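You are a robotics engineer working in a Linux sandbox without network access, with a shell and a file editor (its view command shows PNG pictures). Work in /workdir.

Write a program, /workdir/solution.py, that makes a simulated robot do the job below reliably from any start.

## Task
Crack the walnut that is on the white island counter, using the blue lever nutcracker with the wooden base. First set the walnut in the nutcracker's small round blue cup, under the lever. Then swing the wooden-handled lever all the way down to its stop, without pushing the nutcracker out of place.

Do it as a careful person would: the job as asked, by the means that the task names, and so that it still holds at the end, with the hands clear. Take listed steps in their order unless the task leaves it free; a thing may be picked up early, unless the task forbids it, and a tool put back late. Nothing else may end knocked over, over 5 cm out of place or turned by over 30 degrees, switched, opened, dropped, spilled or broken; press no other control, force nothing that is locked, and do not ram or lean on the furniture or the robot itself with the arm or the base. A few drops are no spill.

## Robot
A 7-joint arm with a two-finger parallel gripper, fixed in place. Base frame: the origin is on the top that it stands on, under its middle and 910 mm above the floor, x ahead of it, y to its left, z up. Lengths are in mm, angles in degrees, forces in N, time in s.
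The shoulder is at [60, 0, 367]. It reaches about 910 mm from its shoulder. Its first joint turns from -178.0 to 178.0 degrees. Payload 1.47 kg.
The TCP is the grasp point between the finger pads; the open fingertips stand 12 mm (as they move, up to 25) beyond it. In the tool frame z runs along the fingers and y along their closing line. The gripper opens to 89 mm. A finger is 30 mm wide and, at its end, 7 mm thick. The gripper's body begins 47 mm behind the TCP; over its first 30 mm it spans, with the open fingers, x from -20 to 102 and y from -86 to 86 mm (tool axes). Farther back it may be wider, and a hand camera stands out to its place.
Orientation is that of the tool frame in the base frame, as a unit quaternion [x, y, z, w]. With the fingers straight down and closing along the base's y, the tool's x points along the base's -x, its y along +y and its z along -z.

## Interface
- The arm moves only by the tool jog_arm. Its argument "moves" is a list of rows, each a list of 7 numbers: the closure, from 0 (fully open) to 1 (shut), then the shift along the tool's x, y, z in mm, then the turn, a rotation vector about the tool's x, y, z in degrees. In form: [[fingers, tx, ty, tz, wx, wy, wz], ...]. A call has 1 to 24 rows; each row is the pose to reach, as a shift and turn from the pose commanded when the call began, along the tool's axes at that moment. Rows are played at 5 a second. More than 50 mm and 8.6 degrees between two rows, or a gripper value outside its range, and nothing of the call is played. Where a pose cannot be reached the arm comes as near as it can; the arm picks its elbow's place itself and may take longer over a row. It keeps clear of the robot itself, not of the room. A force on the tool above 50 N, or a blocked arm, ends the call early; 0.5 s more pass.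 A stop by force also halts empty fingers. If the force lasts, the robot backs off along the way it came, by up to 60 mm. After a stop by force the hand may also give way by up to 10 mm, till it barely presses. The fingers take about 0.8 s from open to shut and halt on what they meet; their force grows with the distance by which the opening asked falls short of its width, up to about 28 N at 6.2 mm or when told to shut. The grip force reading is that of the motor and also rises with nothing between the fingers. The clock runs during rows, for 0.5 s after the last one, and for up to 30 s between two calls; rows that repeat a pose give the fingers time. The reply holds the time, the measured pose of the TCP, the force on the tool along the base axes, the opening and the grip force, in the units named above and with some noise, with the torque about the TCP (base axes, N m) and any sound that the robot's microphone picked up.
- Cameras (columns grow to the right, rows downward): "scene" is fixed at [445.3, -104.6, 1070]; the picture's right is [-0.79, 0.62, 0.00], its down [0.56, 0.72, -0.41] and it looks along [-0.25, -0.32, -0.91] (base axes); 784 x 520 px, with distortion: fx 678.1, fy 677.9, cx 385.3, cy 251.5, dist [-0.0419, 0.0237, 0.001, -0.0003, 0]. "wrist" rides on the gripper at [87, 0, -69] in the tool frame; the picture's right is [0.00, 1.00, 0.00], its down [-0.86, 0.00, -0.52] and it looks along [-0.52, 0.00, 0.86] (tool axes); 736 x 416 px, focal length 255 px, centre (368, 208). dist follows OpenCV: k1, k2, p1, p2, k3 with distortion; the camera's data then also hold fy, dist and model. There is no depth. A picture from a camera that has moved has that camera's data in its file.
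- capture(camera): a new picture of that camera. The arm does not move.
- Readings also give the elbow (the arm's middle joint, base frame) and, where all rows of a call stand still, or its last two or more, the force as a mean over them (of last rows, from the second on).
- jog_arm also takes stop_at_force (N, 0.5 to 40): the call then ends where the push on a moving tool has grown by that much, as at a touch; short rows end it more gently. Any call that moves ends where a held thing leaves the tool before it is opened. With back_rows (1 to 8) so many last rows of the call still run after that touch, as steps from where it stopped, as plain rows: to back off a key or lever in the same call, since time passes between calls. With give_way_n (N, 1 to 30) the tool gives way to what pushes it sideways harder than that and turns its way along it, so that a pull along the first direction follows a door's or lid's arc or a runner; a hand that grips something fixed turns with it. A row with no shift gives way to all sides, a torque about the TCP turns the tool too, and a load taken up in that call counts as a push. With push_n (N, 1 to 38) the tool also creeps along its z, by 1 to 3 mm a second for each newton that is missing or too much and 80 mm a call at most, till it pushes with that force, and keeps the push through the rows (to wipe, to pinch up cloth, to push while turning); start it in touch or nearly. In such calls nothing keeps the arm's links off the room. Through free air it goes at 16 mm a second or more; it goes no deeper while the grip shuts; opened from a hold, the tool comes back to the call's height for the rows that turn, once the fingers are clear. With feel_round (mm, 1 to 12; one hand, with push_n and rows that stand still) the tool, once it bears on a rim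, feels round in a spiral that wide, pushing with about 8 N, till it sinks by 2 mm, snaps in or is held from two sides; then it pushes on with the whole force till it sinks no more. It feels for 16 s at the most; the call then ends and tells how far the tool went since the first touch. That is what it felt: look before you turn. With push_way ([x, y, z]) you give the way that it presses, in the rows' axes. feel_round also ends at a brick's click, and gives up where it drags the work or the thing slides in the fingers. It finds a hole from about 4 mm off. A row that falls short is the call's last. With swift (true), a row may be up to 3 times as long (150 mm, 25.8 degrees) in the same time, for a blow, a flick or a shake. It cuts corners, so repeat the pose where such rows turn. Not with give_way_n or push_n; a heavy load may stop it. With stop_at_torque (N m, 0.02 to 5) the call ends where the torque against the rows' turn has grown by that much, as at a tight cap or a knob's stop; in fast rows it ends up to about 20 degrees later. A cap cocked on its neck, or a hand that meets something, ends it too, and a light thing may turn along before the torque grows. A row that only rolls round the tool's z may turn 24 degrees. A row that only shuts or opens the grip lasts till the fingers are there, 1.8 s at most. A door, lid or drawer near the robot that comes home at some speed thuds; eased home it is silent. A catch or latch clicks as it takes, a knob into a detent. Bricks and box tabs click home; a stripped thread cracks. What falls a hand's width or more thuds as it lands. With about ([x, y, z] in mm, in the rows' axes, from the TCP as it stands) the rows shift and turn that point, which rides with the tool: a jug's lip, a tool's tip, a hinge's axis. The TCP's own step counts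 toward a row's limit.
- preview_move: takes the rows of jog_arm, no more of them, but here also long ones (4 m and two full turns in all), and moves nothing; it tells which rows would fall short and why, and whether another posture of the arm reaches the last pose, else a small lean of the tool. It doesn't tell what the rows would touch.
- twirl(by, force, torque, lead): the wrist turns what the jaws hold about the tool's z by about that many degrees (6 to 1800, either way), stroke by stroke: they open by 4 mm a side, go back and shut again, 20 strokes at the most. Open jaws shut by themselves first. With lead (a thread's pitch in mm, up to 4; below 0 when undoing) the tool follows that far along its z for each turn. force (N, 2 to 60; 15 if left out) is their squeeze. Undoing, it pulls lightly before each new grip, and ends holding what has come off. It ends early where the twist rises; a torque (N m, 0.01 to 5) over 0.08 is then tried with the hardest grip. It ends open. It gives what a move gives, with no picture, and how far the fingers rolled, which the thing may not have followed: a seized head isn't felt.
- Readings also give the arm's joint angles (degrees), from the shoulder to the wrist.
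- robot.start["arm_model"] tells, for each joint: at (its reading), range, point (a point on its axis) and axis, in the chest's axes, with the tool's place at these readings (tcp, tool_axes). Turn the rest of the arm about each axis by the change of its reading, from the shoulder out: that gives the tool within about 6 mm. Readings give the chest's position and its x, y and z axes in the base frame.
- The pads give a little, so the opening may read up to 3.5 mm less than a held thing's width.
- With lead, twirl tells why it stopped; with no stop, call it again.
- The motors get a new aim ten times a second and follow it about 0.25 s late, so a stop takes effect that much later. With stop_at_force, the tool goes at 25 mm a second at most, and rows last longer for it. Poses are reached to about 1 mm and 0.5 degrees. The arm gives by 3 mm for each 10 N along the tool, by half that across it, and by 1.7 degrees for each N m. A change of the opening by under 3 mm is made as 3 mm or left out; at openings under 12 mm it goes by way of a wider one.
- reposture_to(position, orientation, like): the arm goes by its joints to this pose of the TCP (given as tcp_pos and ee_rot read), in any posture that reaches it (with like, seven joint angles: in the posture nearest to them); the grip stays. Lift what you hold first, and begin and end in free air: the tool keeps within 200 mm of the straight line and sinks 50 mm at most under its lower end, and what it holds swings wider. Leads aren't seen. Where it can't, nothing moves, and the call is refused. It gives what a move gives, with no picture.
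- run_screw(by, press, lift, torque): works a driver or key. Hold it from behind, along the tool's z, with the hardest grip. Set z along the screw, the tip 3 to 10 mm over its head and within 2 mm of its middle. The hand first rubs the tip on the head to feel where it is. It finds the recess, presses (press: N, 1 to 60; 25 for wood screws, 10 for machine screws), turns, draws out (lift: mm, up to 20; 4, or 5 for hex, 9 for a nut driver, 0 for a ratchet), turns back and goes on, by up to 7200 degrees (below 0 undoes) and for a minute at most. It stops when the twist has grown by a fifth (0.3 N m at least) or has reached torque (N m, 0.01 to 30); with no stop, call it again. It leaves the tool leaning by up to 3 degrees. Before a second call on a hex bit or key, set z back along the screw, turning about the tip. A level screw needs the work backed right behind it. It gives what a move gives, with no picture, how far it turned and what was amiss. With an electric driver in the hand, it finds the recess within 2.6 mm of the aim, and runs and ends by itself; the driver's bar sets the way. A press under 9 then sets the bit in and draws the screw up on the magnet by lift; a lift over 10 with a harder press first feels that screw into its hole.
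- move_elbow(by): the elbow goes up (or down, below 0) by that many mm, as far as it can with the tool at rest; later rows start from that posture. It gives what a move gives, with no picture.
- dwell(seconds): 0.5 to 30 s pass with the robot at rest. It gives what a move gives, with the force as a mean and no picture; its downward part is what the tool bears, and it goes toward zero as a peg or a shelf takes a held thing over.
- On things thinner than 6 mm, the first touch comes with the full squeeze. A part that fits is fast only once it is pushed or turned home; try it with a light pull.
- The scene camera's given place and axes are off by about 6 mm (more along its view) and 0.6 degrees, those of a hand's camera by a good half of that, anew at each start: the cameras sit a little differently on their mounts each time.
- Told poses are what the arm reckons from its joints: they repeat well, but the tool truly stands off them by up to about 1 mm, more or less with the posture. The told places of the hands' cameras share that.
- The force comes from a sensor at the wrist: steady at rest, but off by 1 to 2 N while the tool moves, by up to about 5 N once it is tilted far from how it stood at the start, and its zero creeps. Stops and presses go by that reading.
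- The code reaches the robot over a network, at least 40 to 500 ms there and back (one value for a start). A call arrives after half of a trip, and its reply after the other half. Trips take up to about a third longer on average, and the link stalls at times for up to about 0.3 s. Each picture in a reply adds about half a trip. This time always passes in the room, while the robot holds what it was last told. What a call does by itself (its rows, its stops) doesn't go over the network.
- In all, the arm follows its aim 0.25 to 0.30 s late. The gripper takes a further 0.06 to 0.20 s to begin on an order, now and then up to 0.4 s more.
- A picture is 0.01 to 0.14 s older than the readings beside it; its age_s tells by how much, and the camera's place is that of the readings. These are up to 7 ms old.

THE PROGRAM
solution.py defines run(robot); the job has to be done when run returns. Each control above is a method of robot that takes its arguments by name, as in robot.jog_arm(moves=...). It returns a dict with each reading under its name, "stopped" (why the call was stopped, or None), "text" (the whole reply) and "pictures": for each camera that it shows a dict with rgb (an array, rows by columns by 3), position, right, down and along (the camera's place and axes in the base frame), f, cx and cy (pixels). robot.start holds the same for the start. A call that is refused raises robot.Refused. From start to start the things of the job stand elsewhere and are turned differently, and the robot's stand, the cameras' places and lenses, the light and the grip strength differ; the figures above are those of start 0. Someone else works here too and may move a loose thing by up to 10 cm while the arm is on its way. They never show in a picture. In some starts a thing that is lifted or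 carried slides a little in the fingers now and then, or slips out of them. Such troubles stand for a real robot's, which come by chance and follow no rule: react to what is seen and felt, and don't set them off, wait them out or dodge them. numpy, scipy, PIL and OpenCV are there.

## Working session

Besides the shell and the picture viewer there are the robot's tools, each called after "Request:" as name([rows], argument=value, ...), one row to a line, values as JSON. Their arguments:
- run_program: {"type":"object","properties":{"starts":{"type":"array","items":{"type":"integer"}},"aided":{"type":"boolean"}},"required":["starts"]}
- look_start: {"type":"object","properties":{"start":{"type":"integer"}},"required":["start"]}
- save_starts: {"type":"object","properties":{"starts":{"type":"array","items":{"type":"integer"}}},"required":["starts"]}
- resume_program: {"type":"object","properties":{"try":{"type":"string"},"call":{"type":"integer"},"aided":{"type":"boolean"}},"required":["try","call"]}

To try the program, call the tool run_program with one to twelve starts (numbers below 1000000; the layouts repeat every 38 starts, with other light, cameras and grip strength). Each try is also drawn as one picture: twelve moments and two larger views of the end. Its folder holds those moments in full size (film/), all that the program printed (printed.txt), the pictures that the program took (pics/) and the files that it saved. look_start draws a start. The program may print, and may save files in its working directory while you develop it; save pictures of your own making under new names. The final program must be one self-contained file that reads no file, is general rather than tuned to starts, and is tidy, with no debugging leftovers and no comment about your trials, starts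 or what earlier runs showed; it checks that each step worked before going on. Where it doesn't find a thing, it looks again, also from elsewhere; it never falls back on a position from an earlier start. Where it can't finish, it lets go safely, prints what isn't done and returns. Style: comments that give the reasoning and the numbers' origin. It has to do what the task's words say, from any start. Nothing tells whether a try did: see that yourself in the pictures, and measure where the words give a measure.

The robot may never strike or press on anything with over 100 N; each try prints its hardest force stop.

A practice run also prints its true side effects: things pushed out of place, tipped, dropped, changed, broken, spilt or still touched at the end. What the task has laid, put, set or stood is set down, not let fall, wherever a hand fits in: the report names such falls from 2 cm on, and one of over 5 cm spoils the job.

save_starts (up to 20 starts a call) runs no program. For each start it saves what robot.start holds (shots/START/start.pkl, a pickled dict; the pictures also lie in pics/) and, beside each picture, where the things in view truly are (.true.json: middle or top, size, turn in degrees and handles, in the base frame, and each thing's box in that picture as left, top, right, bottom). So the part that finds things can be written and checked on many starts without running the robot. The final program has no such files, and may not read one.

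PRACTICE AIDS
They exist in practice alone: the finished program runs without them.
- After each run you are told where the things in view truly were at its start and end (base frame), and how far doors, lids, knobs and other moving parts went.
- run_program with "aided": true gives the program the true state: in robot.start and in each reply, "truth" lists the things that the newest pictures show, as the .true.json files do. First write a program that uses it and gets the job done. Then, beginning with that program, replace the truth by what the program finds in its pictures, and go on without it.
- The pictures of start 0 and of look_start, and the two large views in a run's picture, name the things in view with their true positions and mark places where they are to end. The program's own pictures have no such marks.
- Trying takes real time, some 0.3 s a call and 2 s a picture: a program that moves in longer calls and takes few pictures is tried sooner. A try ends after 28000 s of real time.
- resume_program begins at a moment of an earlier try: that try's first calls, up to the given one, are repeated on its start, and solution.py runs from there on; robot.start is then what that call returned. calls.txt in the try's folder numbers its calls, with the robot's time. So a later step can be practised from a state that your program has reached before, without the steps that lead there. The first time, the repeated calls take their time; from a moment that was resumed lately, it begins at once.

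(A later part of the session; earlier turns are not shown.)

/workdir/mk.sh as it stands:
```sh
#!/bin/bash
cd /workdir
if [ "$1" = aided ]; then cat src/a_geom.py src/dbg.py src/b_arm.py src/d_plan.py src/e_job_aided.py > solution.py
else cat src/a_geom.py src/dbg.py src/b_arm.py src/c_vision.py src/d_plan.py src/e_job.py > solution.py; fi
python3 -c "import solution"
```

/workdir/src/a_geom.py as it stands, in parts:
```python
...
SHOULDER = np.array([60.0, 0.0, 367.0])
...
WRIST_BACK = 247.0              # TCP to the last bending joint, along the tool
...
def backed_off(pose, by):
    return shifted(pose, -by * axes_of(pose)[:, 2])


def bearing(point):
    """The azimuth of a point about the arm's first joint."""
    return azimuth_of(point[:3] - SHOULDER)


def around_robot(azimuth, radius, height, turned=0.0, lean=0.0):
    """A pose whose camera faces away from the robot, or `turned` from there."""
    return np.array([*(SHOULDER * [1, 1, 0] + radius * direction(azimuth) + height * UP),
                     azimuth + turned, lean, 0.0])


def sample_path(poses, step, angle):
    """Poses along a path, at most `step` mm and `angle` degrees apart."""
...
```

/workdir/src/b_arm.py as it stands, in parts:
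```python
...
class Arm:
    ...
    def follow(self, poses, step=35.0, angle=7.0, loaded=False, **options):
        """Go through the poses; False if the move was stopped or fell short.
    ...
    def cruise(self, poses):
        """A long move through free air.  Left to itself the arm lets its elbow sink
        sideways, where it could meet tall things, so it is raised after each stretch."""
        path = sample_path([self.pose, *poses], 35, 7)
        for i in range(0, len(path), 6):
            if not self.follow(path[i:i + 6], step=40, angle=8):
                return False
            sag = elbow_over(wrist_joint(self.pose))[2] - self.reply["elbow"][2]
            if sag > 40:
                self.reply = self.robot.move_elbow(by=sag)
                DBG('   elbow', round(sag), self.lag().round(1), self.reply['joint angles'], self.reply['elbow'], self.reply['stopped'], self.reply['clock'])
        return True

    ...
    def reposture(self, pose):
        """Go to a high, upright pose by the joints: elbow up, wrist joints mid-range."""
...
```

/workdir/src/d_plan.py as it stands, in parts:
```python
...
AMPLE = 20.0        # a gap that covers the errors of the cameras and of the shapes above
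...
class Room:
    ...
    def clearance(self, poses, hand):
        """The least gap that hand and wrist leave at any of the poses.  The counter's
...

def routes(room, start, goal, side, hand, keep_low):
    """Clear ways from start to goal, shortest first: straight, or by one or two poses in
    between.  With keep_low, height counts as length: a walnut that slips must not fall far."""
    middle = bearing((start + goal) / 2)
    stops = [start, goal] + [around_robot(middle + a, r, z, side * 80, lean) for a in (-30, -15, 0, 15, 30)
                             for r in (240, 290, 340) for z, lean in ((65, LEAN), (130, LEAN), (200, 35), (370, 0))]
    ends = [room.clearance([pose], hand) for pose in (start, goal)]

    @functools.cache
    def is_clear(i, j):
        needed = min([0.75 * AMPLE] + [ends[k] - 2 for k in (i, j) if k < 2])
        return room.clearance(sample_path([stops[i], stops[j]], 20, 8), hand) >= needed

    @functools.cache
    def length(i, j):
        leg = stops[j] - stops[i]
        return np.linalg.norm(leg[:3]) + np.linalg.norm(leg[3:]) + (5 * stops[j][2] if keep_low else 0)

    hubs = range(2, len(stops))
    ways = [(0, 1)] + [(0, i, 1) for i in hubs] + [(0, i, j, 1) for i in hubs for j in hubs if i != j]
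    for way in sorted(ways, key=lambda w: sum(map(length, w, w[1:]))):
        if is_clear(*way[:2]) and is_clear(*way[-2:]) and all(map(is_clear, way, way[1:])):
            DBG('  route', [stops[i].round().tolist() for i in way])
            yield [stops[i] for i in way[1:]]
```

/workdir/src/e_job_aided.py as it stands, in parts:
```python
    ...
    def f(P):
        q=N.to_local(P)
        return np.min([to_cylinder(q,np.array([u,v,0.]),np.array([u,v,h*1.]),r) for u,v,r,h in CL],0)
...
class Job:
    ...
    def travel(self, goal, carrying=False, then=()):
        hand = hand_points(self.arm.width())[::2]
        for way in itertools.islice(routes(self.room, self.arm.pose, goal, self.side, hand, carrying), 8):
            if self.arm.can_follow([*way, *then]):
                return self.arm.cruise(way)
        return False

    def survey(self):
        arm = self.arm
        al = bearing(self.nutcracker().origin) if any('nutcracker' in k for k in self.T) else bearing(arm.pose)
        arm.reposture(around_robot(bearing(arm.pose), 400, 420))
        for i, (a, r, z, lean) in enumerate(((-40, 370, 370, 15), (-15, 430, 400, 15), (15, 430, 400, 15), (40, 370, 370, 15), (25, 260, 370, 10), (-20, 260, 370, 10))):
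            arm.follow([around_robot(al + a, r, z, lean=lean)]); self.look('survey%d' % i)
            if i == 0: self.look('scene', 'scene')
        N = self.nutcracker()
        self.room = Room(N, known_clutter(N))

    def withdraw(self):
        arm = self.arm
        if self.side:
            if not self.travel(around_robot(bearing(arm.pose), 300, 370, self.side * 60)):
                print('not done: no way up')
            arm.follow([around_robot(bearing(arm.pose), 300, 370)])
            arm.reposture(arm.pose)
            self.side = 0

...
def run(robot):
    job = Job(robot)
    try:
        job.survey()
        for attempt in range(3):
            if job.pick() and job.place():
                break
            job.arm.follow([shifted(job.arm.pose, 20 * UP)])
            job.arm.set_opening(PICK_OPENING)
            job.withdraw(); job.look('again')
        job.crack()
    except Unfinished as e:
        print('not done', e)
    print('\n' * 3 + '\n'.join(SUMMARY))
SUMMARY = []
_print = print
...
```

```bash
cd /workdir; cat > src/dbg.py <<'EOF'


def DBG(*a):
    with open('dbg.txt', 'a') as f:
        print(*a, file=f)
EOF
python3 - <<'EOF'
s=open('src/e_job_aided.py').read()
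s=s[:s.index("    print('\\n' * 3")]+'''    _print(' | '.join(SUMMARY))
SUMMARY = []
_print = print
def print(*a):
    t = ' '.join(str(x) for x in a); DBG(t)
    if any(k in t for k in ('MOVED', 'stroke', 'lost', 'not done')): SUMMARY.append(t[:50])
'''
s=s.replace("((-40, 370, 370, 15), (-15, 430, 400, 15), (15, 430, 400, 15), (40, 370, 370, 15), (25, 260, 370, 10), (-20, 260, 370, 10))","((-40, 370, 370, 15), (-20, 270, 370, 10), (25, 270, 370, 10), (40, 370, 370, 15), (15, 430, 400, 15), (-15, 430, 400, 15))")
s=s.replace("""            if not self.travel(around_robot(bearing(arm.pose), 300, 370, self.side * 60)):
                print('not done: no way up')
            arm.follow([around_robot(bearing(arm.pose), 300, 370)])
            arm.reposture(arm.pose)
""","""            if not self.travel(around_robot(bearing(arm.pose), 340, 370, self.side * 80)):
                print('not done: no way up')
            arm.follow([around_robot(bearing(arm.pose), 370, 400)])
            arm.reposture(around_robot(bearing(arm.pose), 400, 420))
""")
open('src/e_job_aided.py','w').write(s)
s=open('src/d_plan.py').read()
s=s.replace("""    ends = [room.clearance([pose], hand) for pose in (start, goal)]
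""","""    gaps = [room.clearance([pose], hand) for pose in (start, goal)]
    radius = min(190, wrist_radius(start) - 10, wrist_radius(goal) - 10)
""")
s=s.replace("""        needed = min([0.75 * AMPLE] + [ends[k] - 2 for k in (i, j) if k < 2])
        return room.clearance(sample_path([stops[i], stops[j]], 20, 8), hand) >= needed
""","""        path = sample_path([stops[i], stops[j]], 20, 8)
        needed = min([0.75 * AMPLE] + [gaps[k] - 2 for k in (i, j) if k < 2])
        return min(map(wrist_radius, path)) >= radius and room.clearance(path, hand) >= needed
""")
s=s.replace('''def routes(''','''def wrist_radius(pose):
    """From the first joint's axis.  A wrist that passes close by twists the whole arm."""
    return np.linalg.norm((backed_off(pose, WRIST_BACK)[:3] - SHOULDER)[:2])


def routes(''')
open('src/d_plan.py','w').write(s)
s=open('src/b_arm.py').read()
s=s.replace("self.robot.move_elbow(by=sag)","self.robot.move_elbow(by=sag - 15)")
open('src/b_arm.py','w').write(s)
EOF
./mk.sh aided
```

```text
(no output)
```

Request:
run_program(starts=[18,19,20,21,22,23,24,25,32,33,34,4], aided=true)

```text
start 18: the program crashed; ended at 0 s after 0 calls; force stops 0; side effects: nutcracker lever was not taken as far as it goes; picture: runs/016_start18/film.png
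truly, at the start (base frame, mm): walnut middle [187.0, -110.0, 15.0], turned -24.0 degrees; nutcracker anvil top [445.0, -403.0, 32.0], turned -135.0 degrees; nutcracker lever middle [406.0, -364.0, 204.0], turned to -0.0 degrees (shut 0.0, open 55.0)
truly, at the end (base frame, mm): walnut middle [187.0, -110.0, 15.0], turned -24.0 degrees; nutcracker anvil top [445.0, -403.0, 32.0], turned -135.0 degrees; nutcracker lever middle [406.0, -364.0, 204.0], turned to -0.0 degrees (shut 0.0, open 55.0)
truly, parts that move: nutcracker lever turns from 0 (shut) to 55 (open) degrees: -0 at the start, -0 to -0 on the way, -0 at the end
Traceback (most recent call last):
  File "solution.py", line 560, in run
    job = Job(robot)
  File "solution.py", line 443, in __init__
    self.note(robot.start, 'start')
    ~~~~~~~~~^^^^^^^^^^^^^^^^^^^^^^
  File "solution.py", line 449, in note
    print('##', tag, self.arm.reply['clock'], 'W', w.get('centre'), w.get('yaw'), w.get('tilt'), 'walnut' in seen, 'A', a.get('top'), a.get('yaw'), 'lever', self.T.get('nutcracker lever', {}).get('now'))
    ~~~~~^^^^^^^^^^^^^^^^^^^^^^^^^^^^^^^^^^^^^^^^^^^^^^^^^^^^^^^^^^^^^^^^^^^^^^^^^^^^^^^^^^^^^^^^^^^^^^^^^^^^^^^^^^^^^^^^^^^^^^^^^^^^^^^^^^^^^^^^^^^^^^^^^^^^^^^^^^^^^^^^^^^^^^^^^^^^^^^^^^^^^^^^^^^^^^^^^^
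  File "solution.py", line 576, in print
    t = ' '.join(str(x) for x in a); DBG(t)
                                     ~~~^^^
  File "solution.py", line 247, in DBG
    print(*a, file=f)
    ~~~~~^^^^^^^^^^^^
TypeError: print() got an unexpected keyword argument 'file'

start 19: the program crashed; ended at 0 s after 0 calls; force stops 0; side effects: nutcracker lever was not taken as far as it goes; picture: runs/016_start19/film.png
truly, at the start (base frame, mm): walnut middle [313.0, -183.0, 15.0], turned -35.0 degrees; nutcracker anvil top [481.0, -438.0, 32.0], turned -135.0 degrees; nutcracker lever middle [442.0, -399.0, 204.0], turned to -0.0 degrees (shut 0.0, open 55.0)
truly, at the end (base frame, mm): walnut middle [313.0, -183.0, 15.0], turned -35.0 degrees; nutcracker anvil top [481.0, -438.0, 32.0], turned -135.0 degrees; nutcracker lever middle [442.0, -399.0, 204.0], turned to -0.0 degrees (shut 0.0, open 55.0)
truly, parts that move: nutcracker lever turns from 0 (shut) to 55 (open) degrees: -0 at the start, -0 to -0 on the way, -0 at the end
Traceback (most recent call last):
  File "solution.py", line 560, in run
    job = Job(robot)
  File "solution.py", line 443, in __init__
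    self.note(robot.start, 'start')
    ~~~~~~~~~^^^^^^^^^^^^^^^^^^^^^^
  File "solution.py", line 449, in note
    print('##', tag, self.arm.reply['clock'], 'W', w.get('centre'), w.get('yaw'), w.get('tilt'), 'walnut' in seen, 'A', a.get('top'), a.get('yaw'), 'lever', self.T.get('nutcracker lever', {}).get('now'))
    ~~~~~^^^^^^^^^^^^^^^^^^^^^^^^^^^^^^^^^^^^^^^^^^^^^^^^^^^^^^^^^^^^^^^^^^^^^^^^^^^^^^^^^^^^^^^^^^^^^^^^^^^^^^^^^^^^^^^^^^^^^^^^^^^^^^^^^^^^^^^^^^^^^^^^^^^^^^^^^^^^^^^^^^^^^^^^^^^^^^^^^^^^^^^^^^^^^^^^^^
  File "solution.py", line 576, in print
    t = ' '.join(str(x) for x in a); DBG(t)
                                     ~~~^^^
  File "solution.py", line 247, in DBG
    print(*a, file=f)
    ~~~~~^^^^^^^^^^^^
TypeError: print() got an unexpected keyword argument 'file'

start 20: the program crashed; ended at 0 s after 0 calls; force stops 0; side effects: nutcracker lever was not taken as far as it goes; picture: runs/016_start20/film.png
truly, at the start (base frame, mm): walnut middle [165.0, -42.0, 15.0], turned 93.0 degrees; nutcracker anvil top [481.0, -438.0, 32.0], turned -135.0 degrees; nutcracker lever middle [442.0, -399.0, 204.0], turned to -0.0 degrees (shut 0.0, open 55.0); batter jug middle [554.0, -224.0, 63.0], turned -105.0 degrees
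truly, at the end (base frame, mm): walnut middle [165.0, -42.0, 15.0], turned 93.0 degrees; nutcracker anvil top [481.0, -438.0, 32.0], turned -135.0 degrees; nutcracker lever middle [442.0, -399.0, 204.0], turned to -0.0 degrees (shut 0.0, open 55.0); batter jug middle [554.0, -224.0, 63.0], turned -105.0 degrees
truly, parts that move: nutcracker lever turns from 0 (shut) to 55 (open) degrees: -0 at the start, -0 to -0 on the way, -0 at the end
Traceback (most recent call last):
  File "solution.py", line 560, in run
    job = Job(robot)
  File "solution.py", line 443, in __init__
    self.note(robot.start, 'start')
    ~~~~~~~~~^^^^^^^^^^^^^^^^^^^^^^
  File "solution.py", line 449, in note
    print('##', tag, self.arm.reply['clock'], 'W', w.get('centre'), w.get('yaw'), w.get('tilt'), 'walnut' in seen, 'A', a.get('top'), a.get('yaw'), 'lever', self.T.get('nutcracker lever', {}).get('now'))
    ~~~~~^^^^^^^^^^^^^^^^^^^^^^^^^^^^^^^^^^^^^^^^^^^^^^^^^^^^^^^^^^^^^^^^^^^^^^^^^^^^^^^^^^^^^^^^^^^^^^^^^^^^^^^^^^^^^^^^^^^^^^^^^^^^^^^^^^^^^^^^^^^^^^^^^^^^^^^^^^^^^^^^^^^^^^^^^^^^^^^^^^^^^^^^^^^^^^^^^^
  File "solution.py", line 576, in print
    t = ' '.join(str(x) for x in a); DBG(t)
                                     ~~~^^^
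  File "solution.py", line 247, in DBG
    print(*a, file=f)
    ~~~~~^^^^^^^^^^^^
TypeError: print() got an unexpected keyword argument 'file'

start 21: the program crashed; ended at 0 s after 0 calls; force stops 0; side effects: nutcracker lever was not taken as far as it goes; picture: runs/016_start21/film.png
truly, at the start (base frame, mm): walnut middle [46.0, -193.0, 15.0], turned -104.0 degrees; nutcracker anvil top [30.0, -650.0, 32.0], turned 180.0 degrees; nutcracker lever middle [30.0, -594.0, 204.0], turned to -0.0 degrees (shut 0.0, open 55.0)
truly, at the end (base frame, mm): walnut middle [46.0, -193.0, 15.0], turned -104.0 degrees; nutcracker anvil top [30.0, -650.0, 32.0], turned 180.0 degrees; nutcracker lever middle [30.0, -594.0, 204.0], turned to -0.0 degrees (shut 0.0, open 55.0)
truly, parts that move: nutcracker lever turns from 0 (shut) to 55 (open) degrees: -0 at the start, -0 to -0 on the way, -0 at the end
Traceback (most recent call last):
  File "solution.py", line 560, in run
    job = Job(robot)
  File "solution.py", line 443, in __init__
    self.note(robot.start, 'start')
    ~~~~~~~~~^^^^^^^^^^^^^^^^^^^^^^
  File "solution.py", line 449, in note
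    print('##', tag, self.arm.reply['clock'], 'W', w.get('centre'), w.get('yaw'), w.get('tilt'), 'walnut' in seen, 'A', a.get('top'), a.get('yaw'), 'lever', self.T.get('nutcracker lever', {}).get('now'))
    ~~~~~^^^^^^^^^^^^^^^^^^^^^^^^^^^^^^^^^^^^^^^^^^^^^^^^^^^^^^^^^^^^^^^^^^^^^^^^^^^^^^^^^^^^^^^^^^^^^^^^^^^^^^^^^^^^^^^^^^^^^^^^^^^^^^^^^^^^^^^^^^^^^^^^^^^^^^^^^^^^^^^^^^^^^^^^^^^^^^^^^^^^^^^^^^^^^^^^^^
  File "solution.py", line 576, in print
    t = ' '.join(str(x) for x in a); DBG(t)
                                     ~~~^^^
  File "solution.py", line 247, in DBG
    print(*a, file=f)
    ~~~~~^^^^^^^^^^^^
TypeError: print() got an unexpected keyword argument 'file'

start 22: the program crashed; ended at 0 s after 0 calls; force stops 0; side effects: nutcracker lever was not taken as far as it goes; picture: runs/016_start22/film.png
truly, at the start (base frame, mm): walnut middle [27.0, -187.0, 15.0], turned 38.0 degrees; nutcracker anvil top [30.0, -600.0, 32.0], turned 180.0 degrees; nutcracker lever middle [30.0, -544.0, 204.0], turned to -0.0 degrees (shut 0.0, open 55.0); nutcracker middle [30.0, -533.0, 51.0], turned 180.0 degrees; batter jug middle [233.0, -500.0, 63.0], turned -150.0 degrees
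truly, at the end (base frame, mm): walnut middle [27.0, -187.0, 15.0], turned 38.0 degrees; nutcracker anvil top [30.0, -600.0, 32.0], turned 180.0 degrees; nutcracker lever middle [30.0, -544.0, 204.0], turned to -0.0 degrees (shut 0.0, open 55.0); nutcracker middle [30.0, -533.0, 51.0], turned 180.0 degrees; batter jug middle [233.0, -500.0, 63.0], turned -150.0 degrees
truly, parts that move: nutcracker lever turns from 0 (shut) to 55 (open) degrees: -0 at the start, -0 to -0 on the way, -0 at the end
Traceback (most recent call last):
  File "solution.py", line 560, in run
    job = Job(robot)
  File "solution.py", line 443, in __init__
    self.note(robot.start, 'start')
    ~~~~~~~~~^^^^^^^^^^^^^^^^^^^^^^
  File "solution.py", line 449, in note
    print('##', tag, self.arm.reply['clock'], 'W', w.get('centre'), w.get('yaw'), w.get('tilt'), 'walnut' in seen, 'A', a.get('top'), a.get('yaw'), 'lever', self.T.get('nutcracker lever', {}).get('now'))
    ~~~~~^^^^^^^^^^^^^^^^^^^^^^^^^^^^^^^^^^^^^^^^^^^^^^^^^^^^^^^^^^^^^^^^^^^^^^^^^^^^^^^^^^^^^^^^^^^^^^^^^^^^^^^^^^^^^^^^^^^^^^^^^^^^^^^^^^^^^^^^^^^^^^^^^^^^^^^^^^^^^^^^^^^^^^^^^^^^^^^^^^^^^^^^^^^^^^^^^^
  File "solution.py", line 576, in print
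    t = ' '.join(str(x) for x in a); DBG(t)
                                     ~~~^^^
  File "solution.py", line 247, in DBG
    print(*a, file=f)
    ~~~~~^^^^^^^^^^^^
TypeError: print() got an unexpected keyword argument 'file'

start 23: the program crashed; ended at 0 s after 0 calls; force stops 0; side effects: nutcracker lever was not taken as far as it goes; picture: runs/016_start23/film.png
truly, at the start (base frame, mm): walnut middle [284.0, -114.0, 15.0], turned -80.0 degrees; nutcracker anvil top [481.0, -438.0, 32.0], turned -135.0 degrees; nutcracker lever middle [442.0, -399.0, 204.0], turned to -0.0 degrees (shut 0.0, open 55.0)
truly, at the end (base frame, mm): walnut middle [284.0, -114.0, 15.0], turned -80.0 degrees; nutcracker anvil top [481.0, -438.0, 32.0], turned -135.0 degrees; nutcracker lever middle [442.0, -399.0, 204.0], turned to -0.0 degrees (shut 0.0, open 55.0)
truly, parts that move: nutcracker lever turns from 0 (shut) to 55 (open) degrees: -0 at the start, -0 to -0 on the way, -0 at the end
Traceback (most recent call last):
  File "solution.py", line 560, in run
    job = Job(robot)
  File "solution.py", line 443, in __init__
    self.note(robot.start, 'start')
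    ~~~~~~~~~^^^^^^^^^^^^^^^^^^^^^^
  File "solution.py", line 449, in note
    print('##', tag, self.arm.reply['clock'], 'W', w.get('centre'), w.get('yaw'), w.get('tilt'), 'walnut' in seen, 'A', a.get('top'), a.get('yaw'), 'lever', self.T.get('nutcracker lever', {}).get('now'))
    ~~~~~^^^^^^^^^^^^^^^^^^^^^^^^^^^^^^^^^^^^^^^^^^^^^^^^^^^^^^^^^^^^^^^^^^^^^^^^^^^^^^^^^^^^^^^^^^^^^^^^^^^^^^^^^^^^^^^^^^^^^^^^^^^^^^^^^^^^^^^^^^^^^^^^^^^^^^^^^^^^^^^^^^^^^^^^^^^^^^^^^^^^^^^^^^^^^^^^^^
  File "solution.py", line 576, in print
    t = ' '.join(str(x) for x in a); DBG(t)
                                     ~~~^^^
  File "solution.py", line 247, in DBG
    print(*a, file=f)
    ~~~~~^^^^^^^^^^^^
TypeError: print() got an unexpected keyword argument 'file'

start 24: the program crashed; ended at 0 s after 0 calls; force stops 0; side effects: nutcracker lever was not taken as far as it goes; picture: runs/016_start24/film.png
truly, at the start (base frame, mm): walnut middle [86.0, -190.0, 15.0], turned -15.0 degrees; nutcracker anvil top [446.0, -403.0, 32.0], turned -135.0 degrees; nutcracker lever middle [406.0, -364.0, 204.0], turned to -0.0 degrees (shut 0.0, open 55.0); nutcracker middle [398.0, -355.0, 51.0], turned -135.0 degrees; batter jug middle [518.0, -188.0, 63.0], turned -105.0 degrees
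truly, at the end (base frame, mm): walnut middle [86.0, -190.0, 15.0], turned -15.0 degrees; nutcracker anvil top [446.0, -403.0, 32.0], turned -135.0 degrees; nutcracker lever middle [406.0, -364.0, 204.0], turned to -0.0 degrees (shut 0.0, open 55.0); nutcracker middle [398.0, -355.0, 51.0], turned -135.0 degrees; batter jug middle [518.0, -188.0, 63.0], turned -105.0 degrees
truly, parts that move: nutcracker lever turns from 0 (shut) to 55 (open) degrees: -0 at the start, -0 to -0 on the way, -0 at the end
Traceback (most recent call last):
  File "solution.py", line 560, in run
    job = Job(robot)
  File "solution.py", line 443, in __init__
    self.note(robot.start, 'start')
    ~~~~~~~~~^^^^^^^^^^^^^^^^^^^^^^
  File "solution.py", line 449, in note
    print('##', tag, self.arm.reply['clock'], 'W', w.get('centre'), w.get('yaw'), w.get('tilt'), 'walnut' in seen, 'A', a.get('top'), a.get('yaw'), 'lever', self.T.get('nutcracker lever', {}).get('now'))
    ~~~~~^^^^^^^^^^^^^^^^^^^^^^^^^^^^^^^^^^^^^^^^^^^^^^^^^^^^^^^^^^^^^^^^^^^^^^^^^^^^^^^^^^^^^^^^^^^^^^^^^^^^^^^^^^^^^^^^^^^^^^^^^^^^^^^^^^^^^^^^^^^^^^^^^^^^^^^^^^^^^^^^^^^^^^^^^^^^^^^^^^^^^^^^^^^^^^^^^^
  File "solution.py", line 576, in print
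    t = ' '.join(str(x) for x in a); DBG(t)
                                     ~~~^^^
  File "solution.py", line 247, in DBG
    print(*a, file=f)
    ~~~~~^^^^^^^^^^^^
TypeError: print() got an unexpected keyword argument 'file'

start 25: the program crashed; ended at 0 s after 0 calls; force stops 0; side effects: nutcracker lever was not taken as far as it goes; picture: runs/016_start25/film.png
truly, at the start (base frame, mm): walnut middle [159.0, -59.0, 15.0], turned -164.0 degrees; nutcracker anvil top [481.0, -438.0, 32.0], turned -135.0 degrees; nutcracker lever middle [442.0, -399.0, 204.0], turned to -0.0 degrees (shut 0.0, open 55.0)
truly, at the end (base frame, mm): walnut middle [159.0, -59.0, 15.0], turned -164.0 degrees; nutcracker anvil top [481.0, -438.0, 32.0], turned -135.0 degrees; nutcracker lever middle [442.0, -399.0, 204.0], turned to -0.0 degrees (shut 0.0, open 55.0)
truly, parts that move: nutcracker lever turns from 0 (shut) to 55 (open) degrees: -0 at the start, -0 to -0 on the way, -0 at the end
Traceback (most recent call last):
  File "solution.py", line 560, in run
    job = Job(robot)
  File "solution.py", line 443, in __init__
    self.note(robot.start, 'start')
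    ~~~~~~~~~^^^^^^^^^^^^^^^^^^^^^^
  File "solution.py", line 449, in note
    print('##', tag, self.arm.reply['clock'], 'W', w.get('centre'), w.get('yaw'), w.get('tilt'), 'walnut' in seen, 'A', a.get('top'), a.get('yaw'), 'lever', self.T.get('nutcracker lever', {}).get('now'))
    ~~~~~^^^^^^^^^^^^^^^^^^^^^^^^^^^^^^^^^^^^^^^^^^^^^^^^^^^^^^^^^^^^^^^^^^^^^^^^^^^^^^^^^^^^^^^^^^^^^^^^^^^^^^^^^^^^^^^^^^^^^^^^^^^^^^^^^^^^^^^^^^^^^^^^^^^^^^^^^^^^^^^^^^^^^^^^^^^^^^^^^^^^^^^^^^^^^^^^^^
  File "solution.py", line 576, in print
    t = ' '.join(str(x) for x in a); DBG(t)
                                     ~~~^^^
  File "solution.py", line 247, in DBG
    print(*a, file=f)
    ~~~~~^^^^^^^^^^^^
TypeError: print() got an unexpected keyword argument 'file'

start 32: the program crashed; ended at 0 s after 0 calls; force stops 0; side effects: nutcracker lever was not taken as far as it goes; picture: runs/016_start32/film.png
truly, at the start (base frame, mm): walnut middle [93.0, -170.0, 15.0], turned -145.0 degrees; nutcracker anvil top [481.0, -438.0, 32.0], turned -135.0 degrees; nutcracker lever middle [442.0, -399.0, 204.0], turned to -0.0 degrees (shut 0.0, open 55.0)
truly, at the end (base frame, mm): walnut middle [93.0, -170.0, 15.0], turned -145.0 degrees; nutcracker anvil top [481.0, -438.0, 32.0], turned -135.0 degrees; nutcracker lever middle [442.0, -399.0, 204.0], turned to -0.0 degrees (shut 0.0, open 55.0)
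truly, parts that move: nutcracker lever turns from 0 (shut) to 55 (open) degrees: -0 at the start, -0 to -0 on the way, -0 at the end
Traceback (most recent call last):
  File "solution.py", line 560, in run
    job = Job(robot)
  File "solution.py", line 443, in __init__
    self.note(robot.start, 'start')
    ~~~~~~~~~^^^^^^^^^^^^^^^^^^^^^^
  File "solution.py", line 449, in note
    print('##', tag, self.arm.reply['clock'], 'W', w.get('centre'), w.get('yaw'), w.get('tilt'), 'walnut' in seen, 'A', a.get('top'), a.get('yaw'), 'lever', self.T.get('nutcracker lever', {}).get('now'))
    ~~~~~^^^^^^^^^^^^^^^^^^^^^^^^^^^^^^^^^^^^^^^^^^^^^^^^^^^^^^^^^^^^^^^^^^^^^^^^^^^^^^^^^^^^^^^^^^^^^^^^^^^^^^^^^^^^^^^^^^^^^^^^^^^^^^^^^^^^^^^^^^^^^^^^^^^^^^^^^^^^^^^^^^^^^^^^^^^^^^^^^^^^^^^^^^^^^^^^^^
  File "solution.py", line 576, in print
    t = ' '.join(str(x) for x in a); DBG(t)
                                     ~~~^^^
  File "solution.py", line 247, in DBG
    print(*a, file=f)
    ~~~~~^^^^^^^^^^^^
TypeError: print() got an unexpected keyword argument 'file'

start 33: the program crashed; ended at 0 s after 0 calls; force stops 0; side effects: nutcracker lever was not taken as far as it goes; picture: runs/016_start33/film.png
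truly, at the start (base frame, mm): walnut middle [165.0, -24.0, 15.0], turned 171.0 degrees; nutcracker anvil top [446.0, -403.0, 32.0], turned -135.0 degrees; nutcracker lever middle [406.0, -364.0, 204.0], turned to -0.0 degrees (shut 0.0, open 55.0); batter jug middle [518.0, -188.0, 63.0], turned -105.0 degrees
truly, at the end (base frame, mm): walnut middle [165.0, -24.0, 15.0], turned 171.0 degrees; nutcracker anvil top [446.0, -403.0, 32.0], turned -135.0 degrees; nutcracker lever middle [406.0, -364.0, 204.0], turned to -0.0 degrees (shut 0.0, open 55.0); batter jug middle [518.0, -188.0, 63.0], turned -105.0 degrees
truly, parts that move: nutcracker lever turns from 0 (shut) to 55 (open) degrees: -0 at the start, -0 to -0 on the way, -0 at the end
Traceback (most recent call last):
  File "solution.py", line 560, in run
    job = Job(robot)
  File "solution.py", line 443, in __init__
    self.note(robot.start, 'start')
    ~~~~~~~~~^^^^^^^^^^^^^^^^^^^^^^
  File "solution.py", line 449, in note
    print('##', tag, self.arm.reply['clock'], 'W', w.get('centre'), w.get('yaw'), w.get('tilt'), 'walnut' in seen, 'A', a.get('top'), a.get('yaw'), 'lever', self.T.get('nutcracker lever', {}).get('now'))
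    ~~~~~^^^^^^^^^^^^^^^^^^^^^^^^^^^^^^^^^^^^^^^^^^^^^^^^^^^^^^^^^^^^^^^^^^^^^^^^^^^^^^^^^^^^^^^^^^^^^^^^^^^^^^^^^^^^^^^^^^^^^^^^^^^^^^^^^^^^^^^^^^^^^^^^^^^^^^^^^^^^^^^^^^^^^^^^^^^^^^^^^^^^^^^^^^^^^^^^^^
  File "solution.py", line 576, in print
    t = ' '.join(str(x) for x in a); DBG(t)
                                     ~~~^^^
  File "solution.py", line 247, in DBG
    print(*a, file=f)
    ~~~~~^^^^^^^^^^^^
TypeError: print() got an unexpected keyword argument 'file'

start 34: the program crashed; ended at 0 s after 0 calls; force stops 0; side effects: nutcracker lever was not taken as far as it goes; picture: runs/016_start34/film.png
truly, at the start (base frame, mm): walnut middle [61.0, -191.0, 15.0], turned 111.0 degrees; nutcracker anvil top [446.0, -403.0, 32.0], turned -135.0 degrees; nutcracker lever middle [406.0, -364.0, 204.0], turned to -0.0 degrees (shut 0.0, open 55.0)
truly, at the end (base frame, mm): walnut middle [61.0, -191.0, 15.0], turned 111.0 degrees; nutcracker anvil top [446.0, -403.0, 32.0], turned -135.0 degrees; nutcracker lever middle [406.0, -364.0, 204.0], turned to -0.0 degrees (shut 0.0, open 55.0)
truly, parts that move: nutcracker lever turns from 0 (shut) to 55 (open) degrees: -0 at the start, -0 to -0 on the way, -0 at the end
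Traceback (most recent call last):
  File "solution.py", line 560, in run
    job = Job(robot)
  File "solution.py", line 443, in __init__
    self.note(robot.start, 'start')
    ~~~~~~~~~^^^^^^^^^^^^^^^^^^^^^^
  File "solution.py", line 449, in note
    print('##', tag, self.arm.reply['clock'], 'W', w.get('centre'), w.get('yaw'), w.get('tilt'), 'walnut' in seen, 'A', a.get('top'), a.get('yaw'), 'lever', self.T.get('nutcracker lever', {}).get('now'))
    ~~~~~^^^^^^^^^^^^^^^^^^^^^^^^^^^^^^^^^^^^^^^^^^^^^^^^^^^^^^^^^^^^^^^^^^^^^^^^^^^^^^^^^^^^^^^^^^^^^^^^^^^^^^^^^^^^^^^^^^^^^^^^^^^^^^^^^^^^^^^^^^^^^^^^^^^^^^^^^^^^^^^^^^^^^^^^^^^^^^^^^^^^^^^^^^^^^^^^^^
  File "solution.py", line 576, in print
    t = ' '.join(str(x) for x in a); DBG(t)
                                     ~~~^^^
  File "solution.py", line 247, in DBG
    print(*a, file=f)
    ~~~~~^^^^^^^^^^^^
TypeError: print() got an unexpected keyword argument 'file'

start 4: the program crashed; ended at 0 s after 0 calls; force stops 0; side effects: nutcracker lever was not taken as far as it goes; picture: runs/016_start4/film.png
truly, at the start (base frame, mm): walnut middle [77.0, -159.0, 15.0], turned -134.0 degrees; nutcracker anvil top [30.0, -600.0, 32.0], turned 180.0 degrees; nutcracker lever middle [30.0, -544.0, 204.0], turned to -0.0 degrees (shut 0.0, open 55.0); batter jug middle [233.0, -500.0, 63.0], turned -150.0 degrees; nutcracker middle [30.0, -533.0, 51.0], turned 180.0 degrees
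truly, at the end (base frame, mm): walnut middle [77.0, -159.0, 15.0], turned -134.0 degrees; nutcracker anvil top [30.0, -600.0, 32.0], turned 180.0 degrees; nutcracker lever middle [30.0, -544.0, 204.0], turned to -0.0 degrees (shut 0.0, open 55.0); batter jug middle [233.0, -500.0, 63.0], turned -150.0 degrees; nutcracker middle [30.0, -533.0, 51.0], turned 180.0 degrees
truly, parts that move: nutcracker lever turns from 0 (shut) to 55 (open) degrees: -0 at the start, -0 to -0 on the way, -0 at the end
Traceback (most recent call last):
  File "solution.py", line 560, in run
    job = Job(robot)
  File "solution.py", line 443, in __init__
    self.note(robot.start, 'start')
    ~~~~~~~~~^^^^^^^^^^^^^^^^^^^^^^
  File "solution.py", line 449, in note
    print('##', tag, self.arm.reply['clock'], 'W', w.get('centre'), w.get('yaw'), w.get('tilt'), 'walnut' in seen, 'A', a.get('top'), a.get('yaw'), 'lever', self.T.get('nutcracker lever', {}).get('now'))
    ~~~~~^^^^^^^^^^^^^^^^^^^^^^^^^^^^^^^^^^^^^^^^^^^^^^^^^^^^^^^^^^^^^^^^^^^^^^^^^^^^^^^^^^^^^^^^^^^^^^^^^^^^^^^^^^^^^^^^^^^^^^^^^^^^^^^^^^^^^^^^^^^^^^^^^^^^^^^^^^^^^^^^^^^^^^^^^^^^^^^^^^^^^^^^^^^^^^^^^^
  File "solution.py", line 576, in print
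    t = ' '.join(str(x) for x in a); DBG(t)
                                     ~~~^^^
  File "solution.py", line 247, in DBG
    print(*a, file=f)
    ~~~~~^^^^^^^^^^^^
TypeError: print() got an unexpected keyword argument 'file'
```

```bash
cd /workdir; cat > src/dbg.py <<'EOF'


def DBG(*a):
    with open('dbg.txt', 'a') as f:
        f.write(' '.join(map(str, a)) + '\n')
EOF
./mk.sh aided; rm -rf runs/016_*
```

```text
(no output)
```

Request:
run_program(starts=[22], aided=true)

```text
start 22: the program ran to its end; ended at 150 s after 126 calls; force stops 0; side effects: walnut1 tipped; walnut was let fall 5 cm into its place; picture: runs/017_start22/film.png
truly, at the start (base frame, mm): walnut middle [27.0, -187.0, 15.0], turned 38.0 degrees; nutcracker anvil top [30.0, -600.0, 32.0], turned 180.0 degrees; nutcracker lever middle [30.0, -544.0, 204.0], turned to -0.0 degrees (shut 0.0, open 55.0); nutcracker middle [30.0, -533.0, 51.0], turned 180.0 degrees; batter jug middle [233.0, -500.0, 63.0], turned -150.0 degrees
truly, at the end (base frame, mm): nutcracker anvil top [30.0, -600.0, 32.0], turned 180.0 degrees; nutcracker lever middle [30.0, -544.0, 204.0], turned to -0.0 degrees (shut 0.0, open 55.0); nutcracker middle [30.0, -533.0, 51.0], turned 180.0 degrees; batter jug middle [233.0, -500.0, 63.0], turned -150.0 degrees; waffle iron switch middle [205.0, -730.0, 27.0], turned to -0.0 degrees (shut 0.0, open 44.0); small tumbler middle [200.0, -130.0, 45.0], turned -90.0 degrees; waffle iron lid middle [337.0, -700.0, 92.0], turned to -0.0 degrees (shut 0.0, open 102.0); orange half middle [300.0, -185.0, 18.0], turned -90.0 degrees; waffle iron middle [336.0, -700.0, 37.0], turned -90.0 degrees
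truly, parts that move: nutcracker lever turns from 0 (shut) to 55 (open) degrees: -0 at the start, -0 to 55 on the way, -0 at the end; citrus press lever turns from 0 (shut) to 55 (open) degrees: -0 at the start, -0 to -0 on the way, -0 at the end; napkin drawer slides from 0 (shut) to 316 (open) mm: 0 at the start, 0 to 0 on the way, 0 at the end; cookie mold drawer slides from 0 (shut) to 316 (open) mm: 0 at the start, 0 to 0 on the way, 0 at the end; waffle iron switch turns from 0 (shut) to 44 (open) degrees: -0 at the start, -0 to -0 on the way, -0 at the end; waffle iron lid turns from 0 (shut) to 102 (open) degrees: -0 at the start, -0 to -0 on the way, -0 at the end
MOVED late [  27. -187.   15.] [ -39. -171.   15.] | ## lost 44.3 W [-13.0, -196.0, 47.0] 43.0 0 True A | ## lost 76.0 W [-12.0, -252.0, 46.0] -116.0 180 Tr | stroke 0 -6.5 -4.735338458334048 [0.2, 7.0, 14.8]
```

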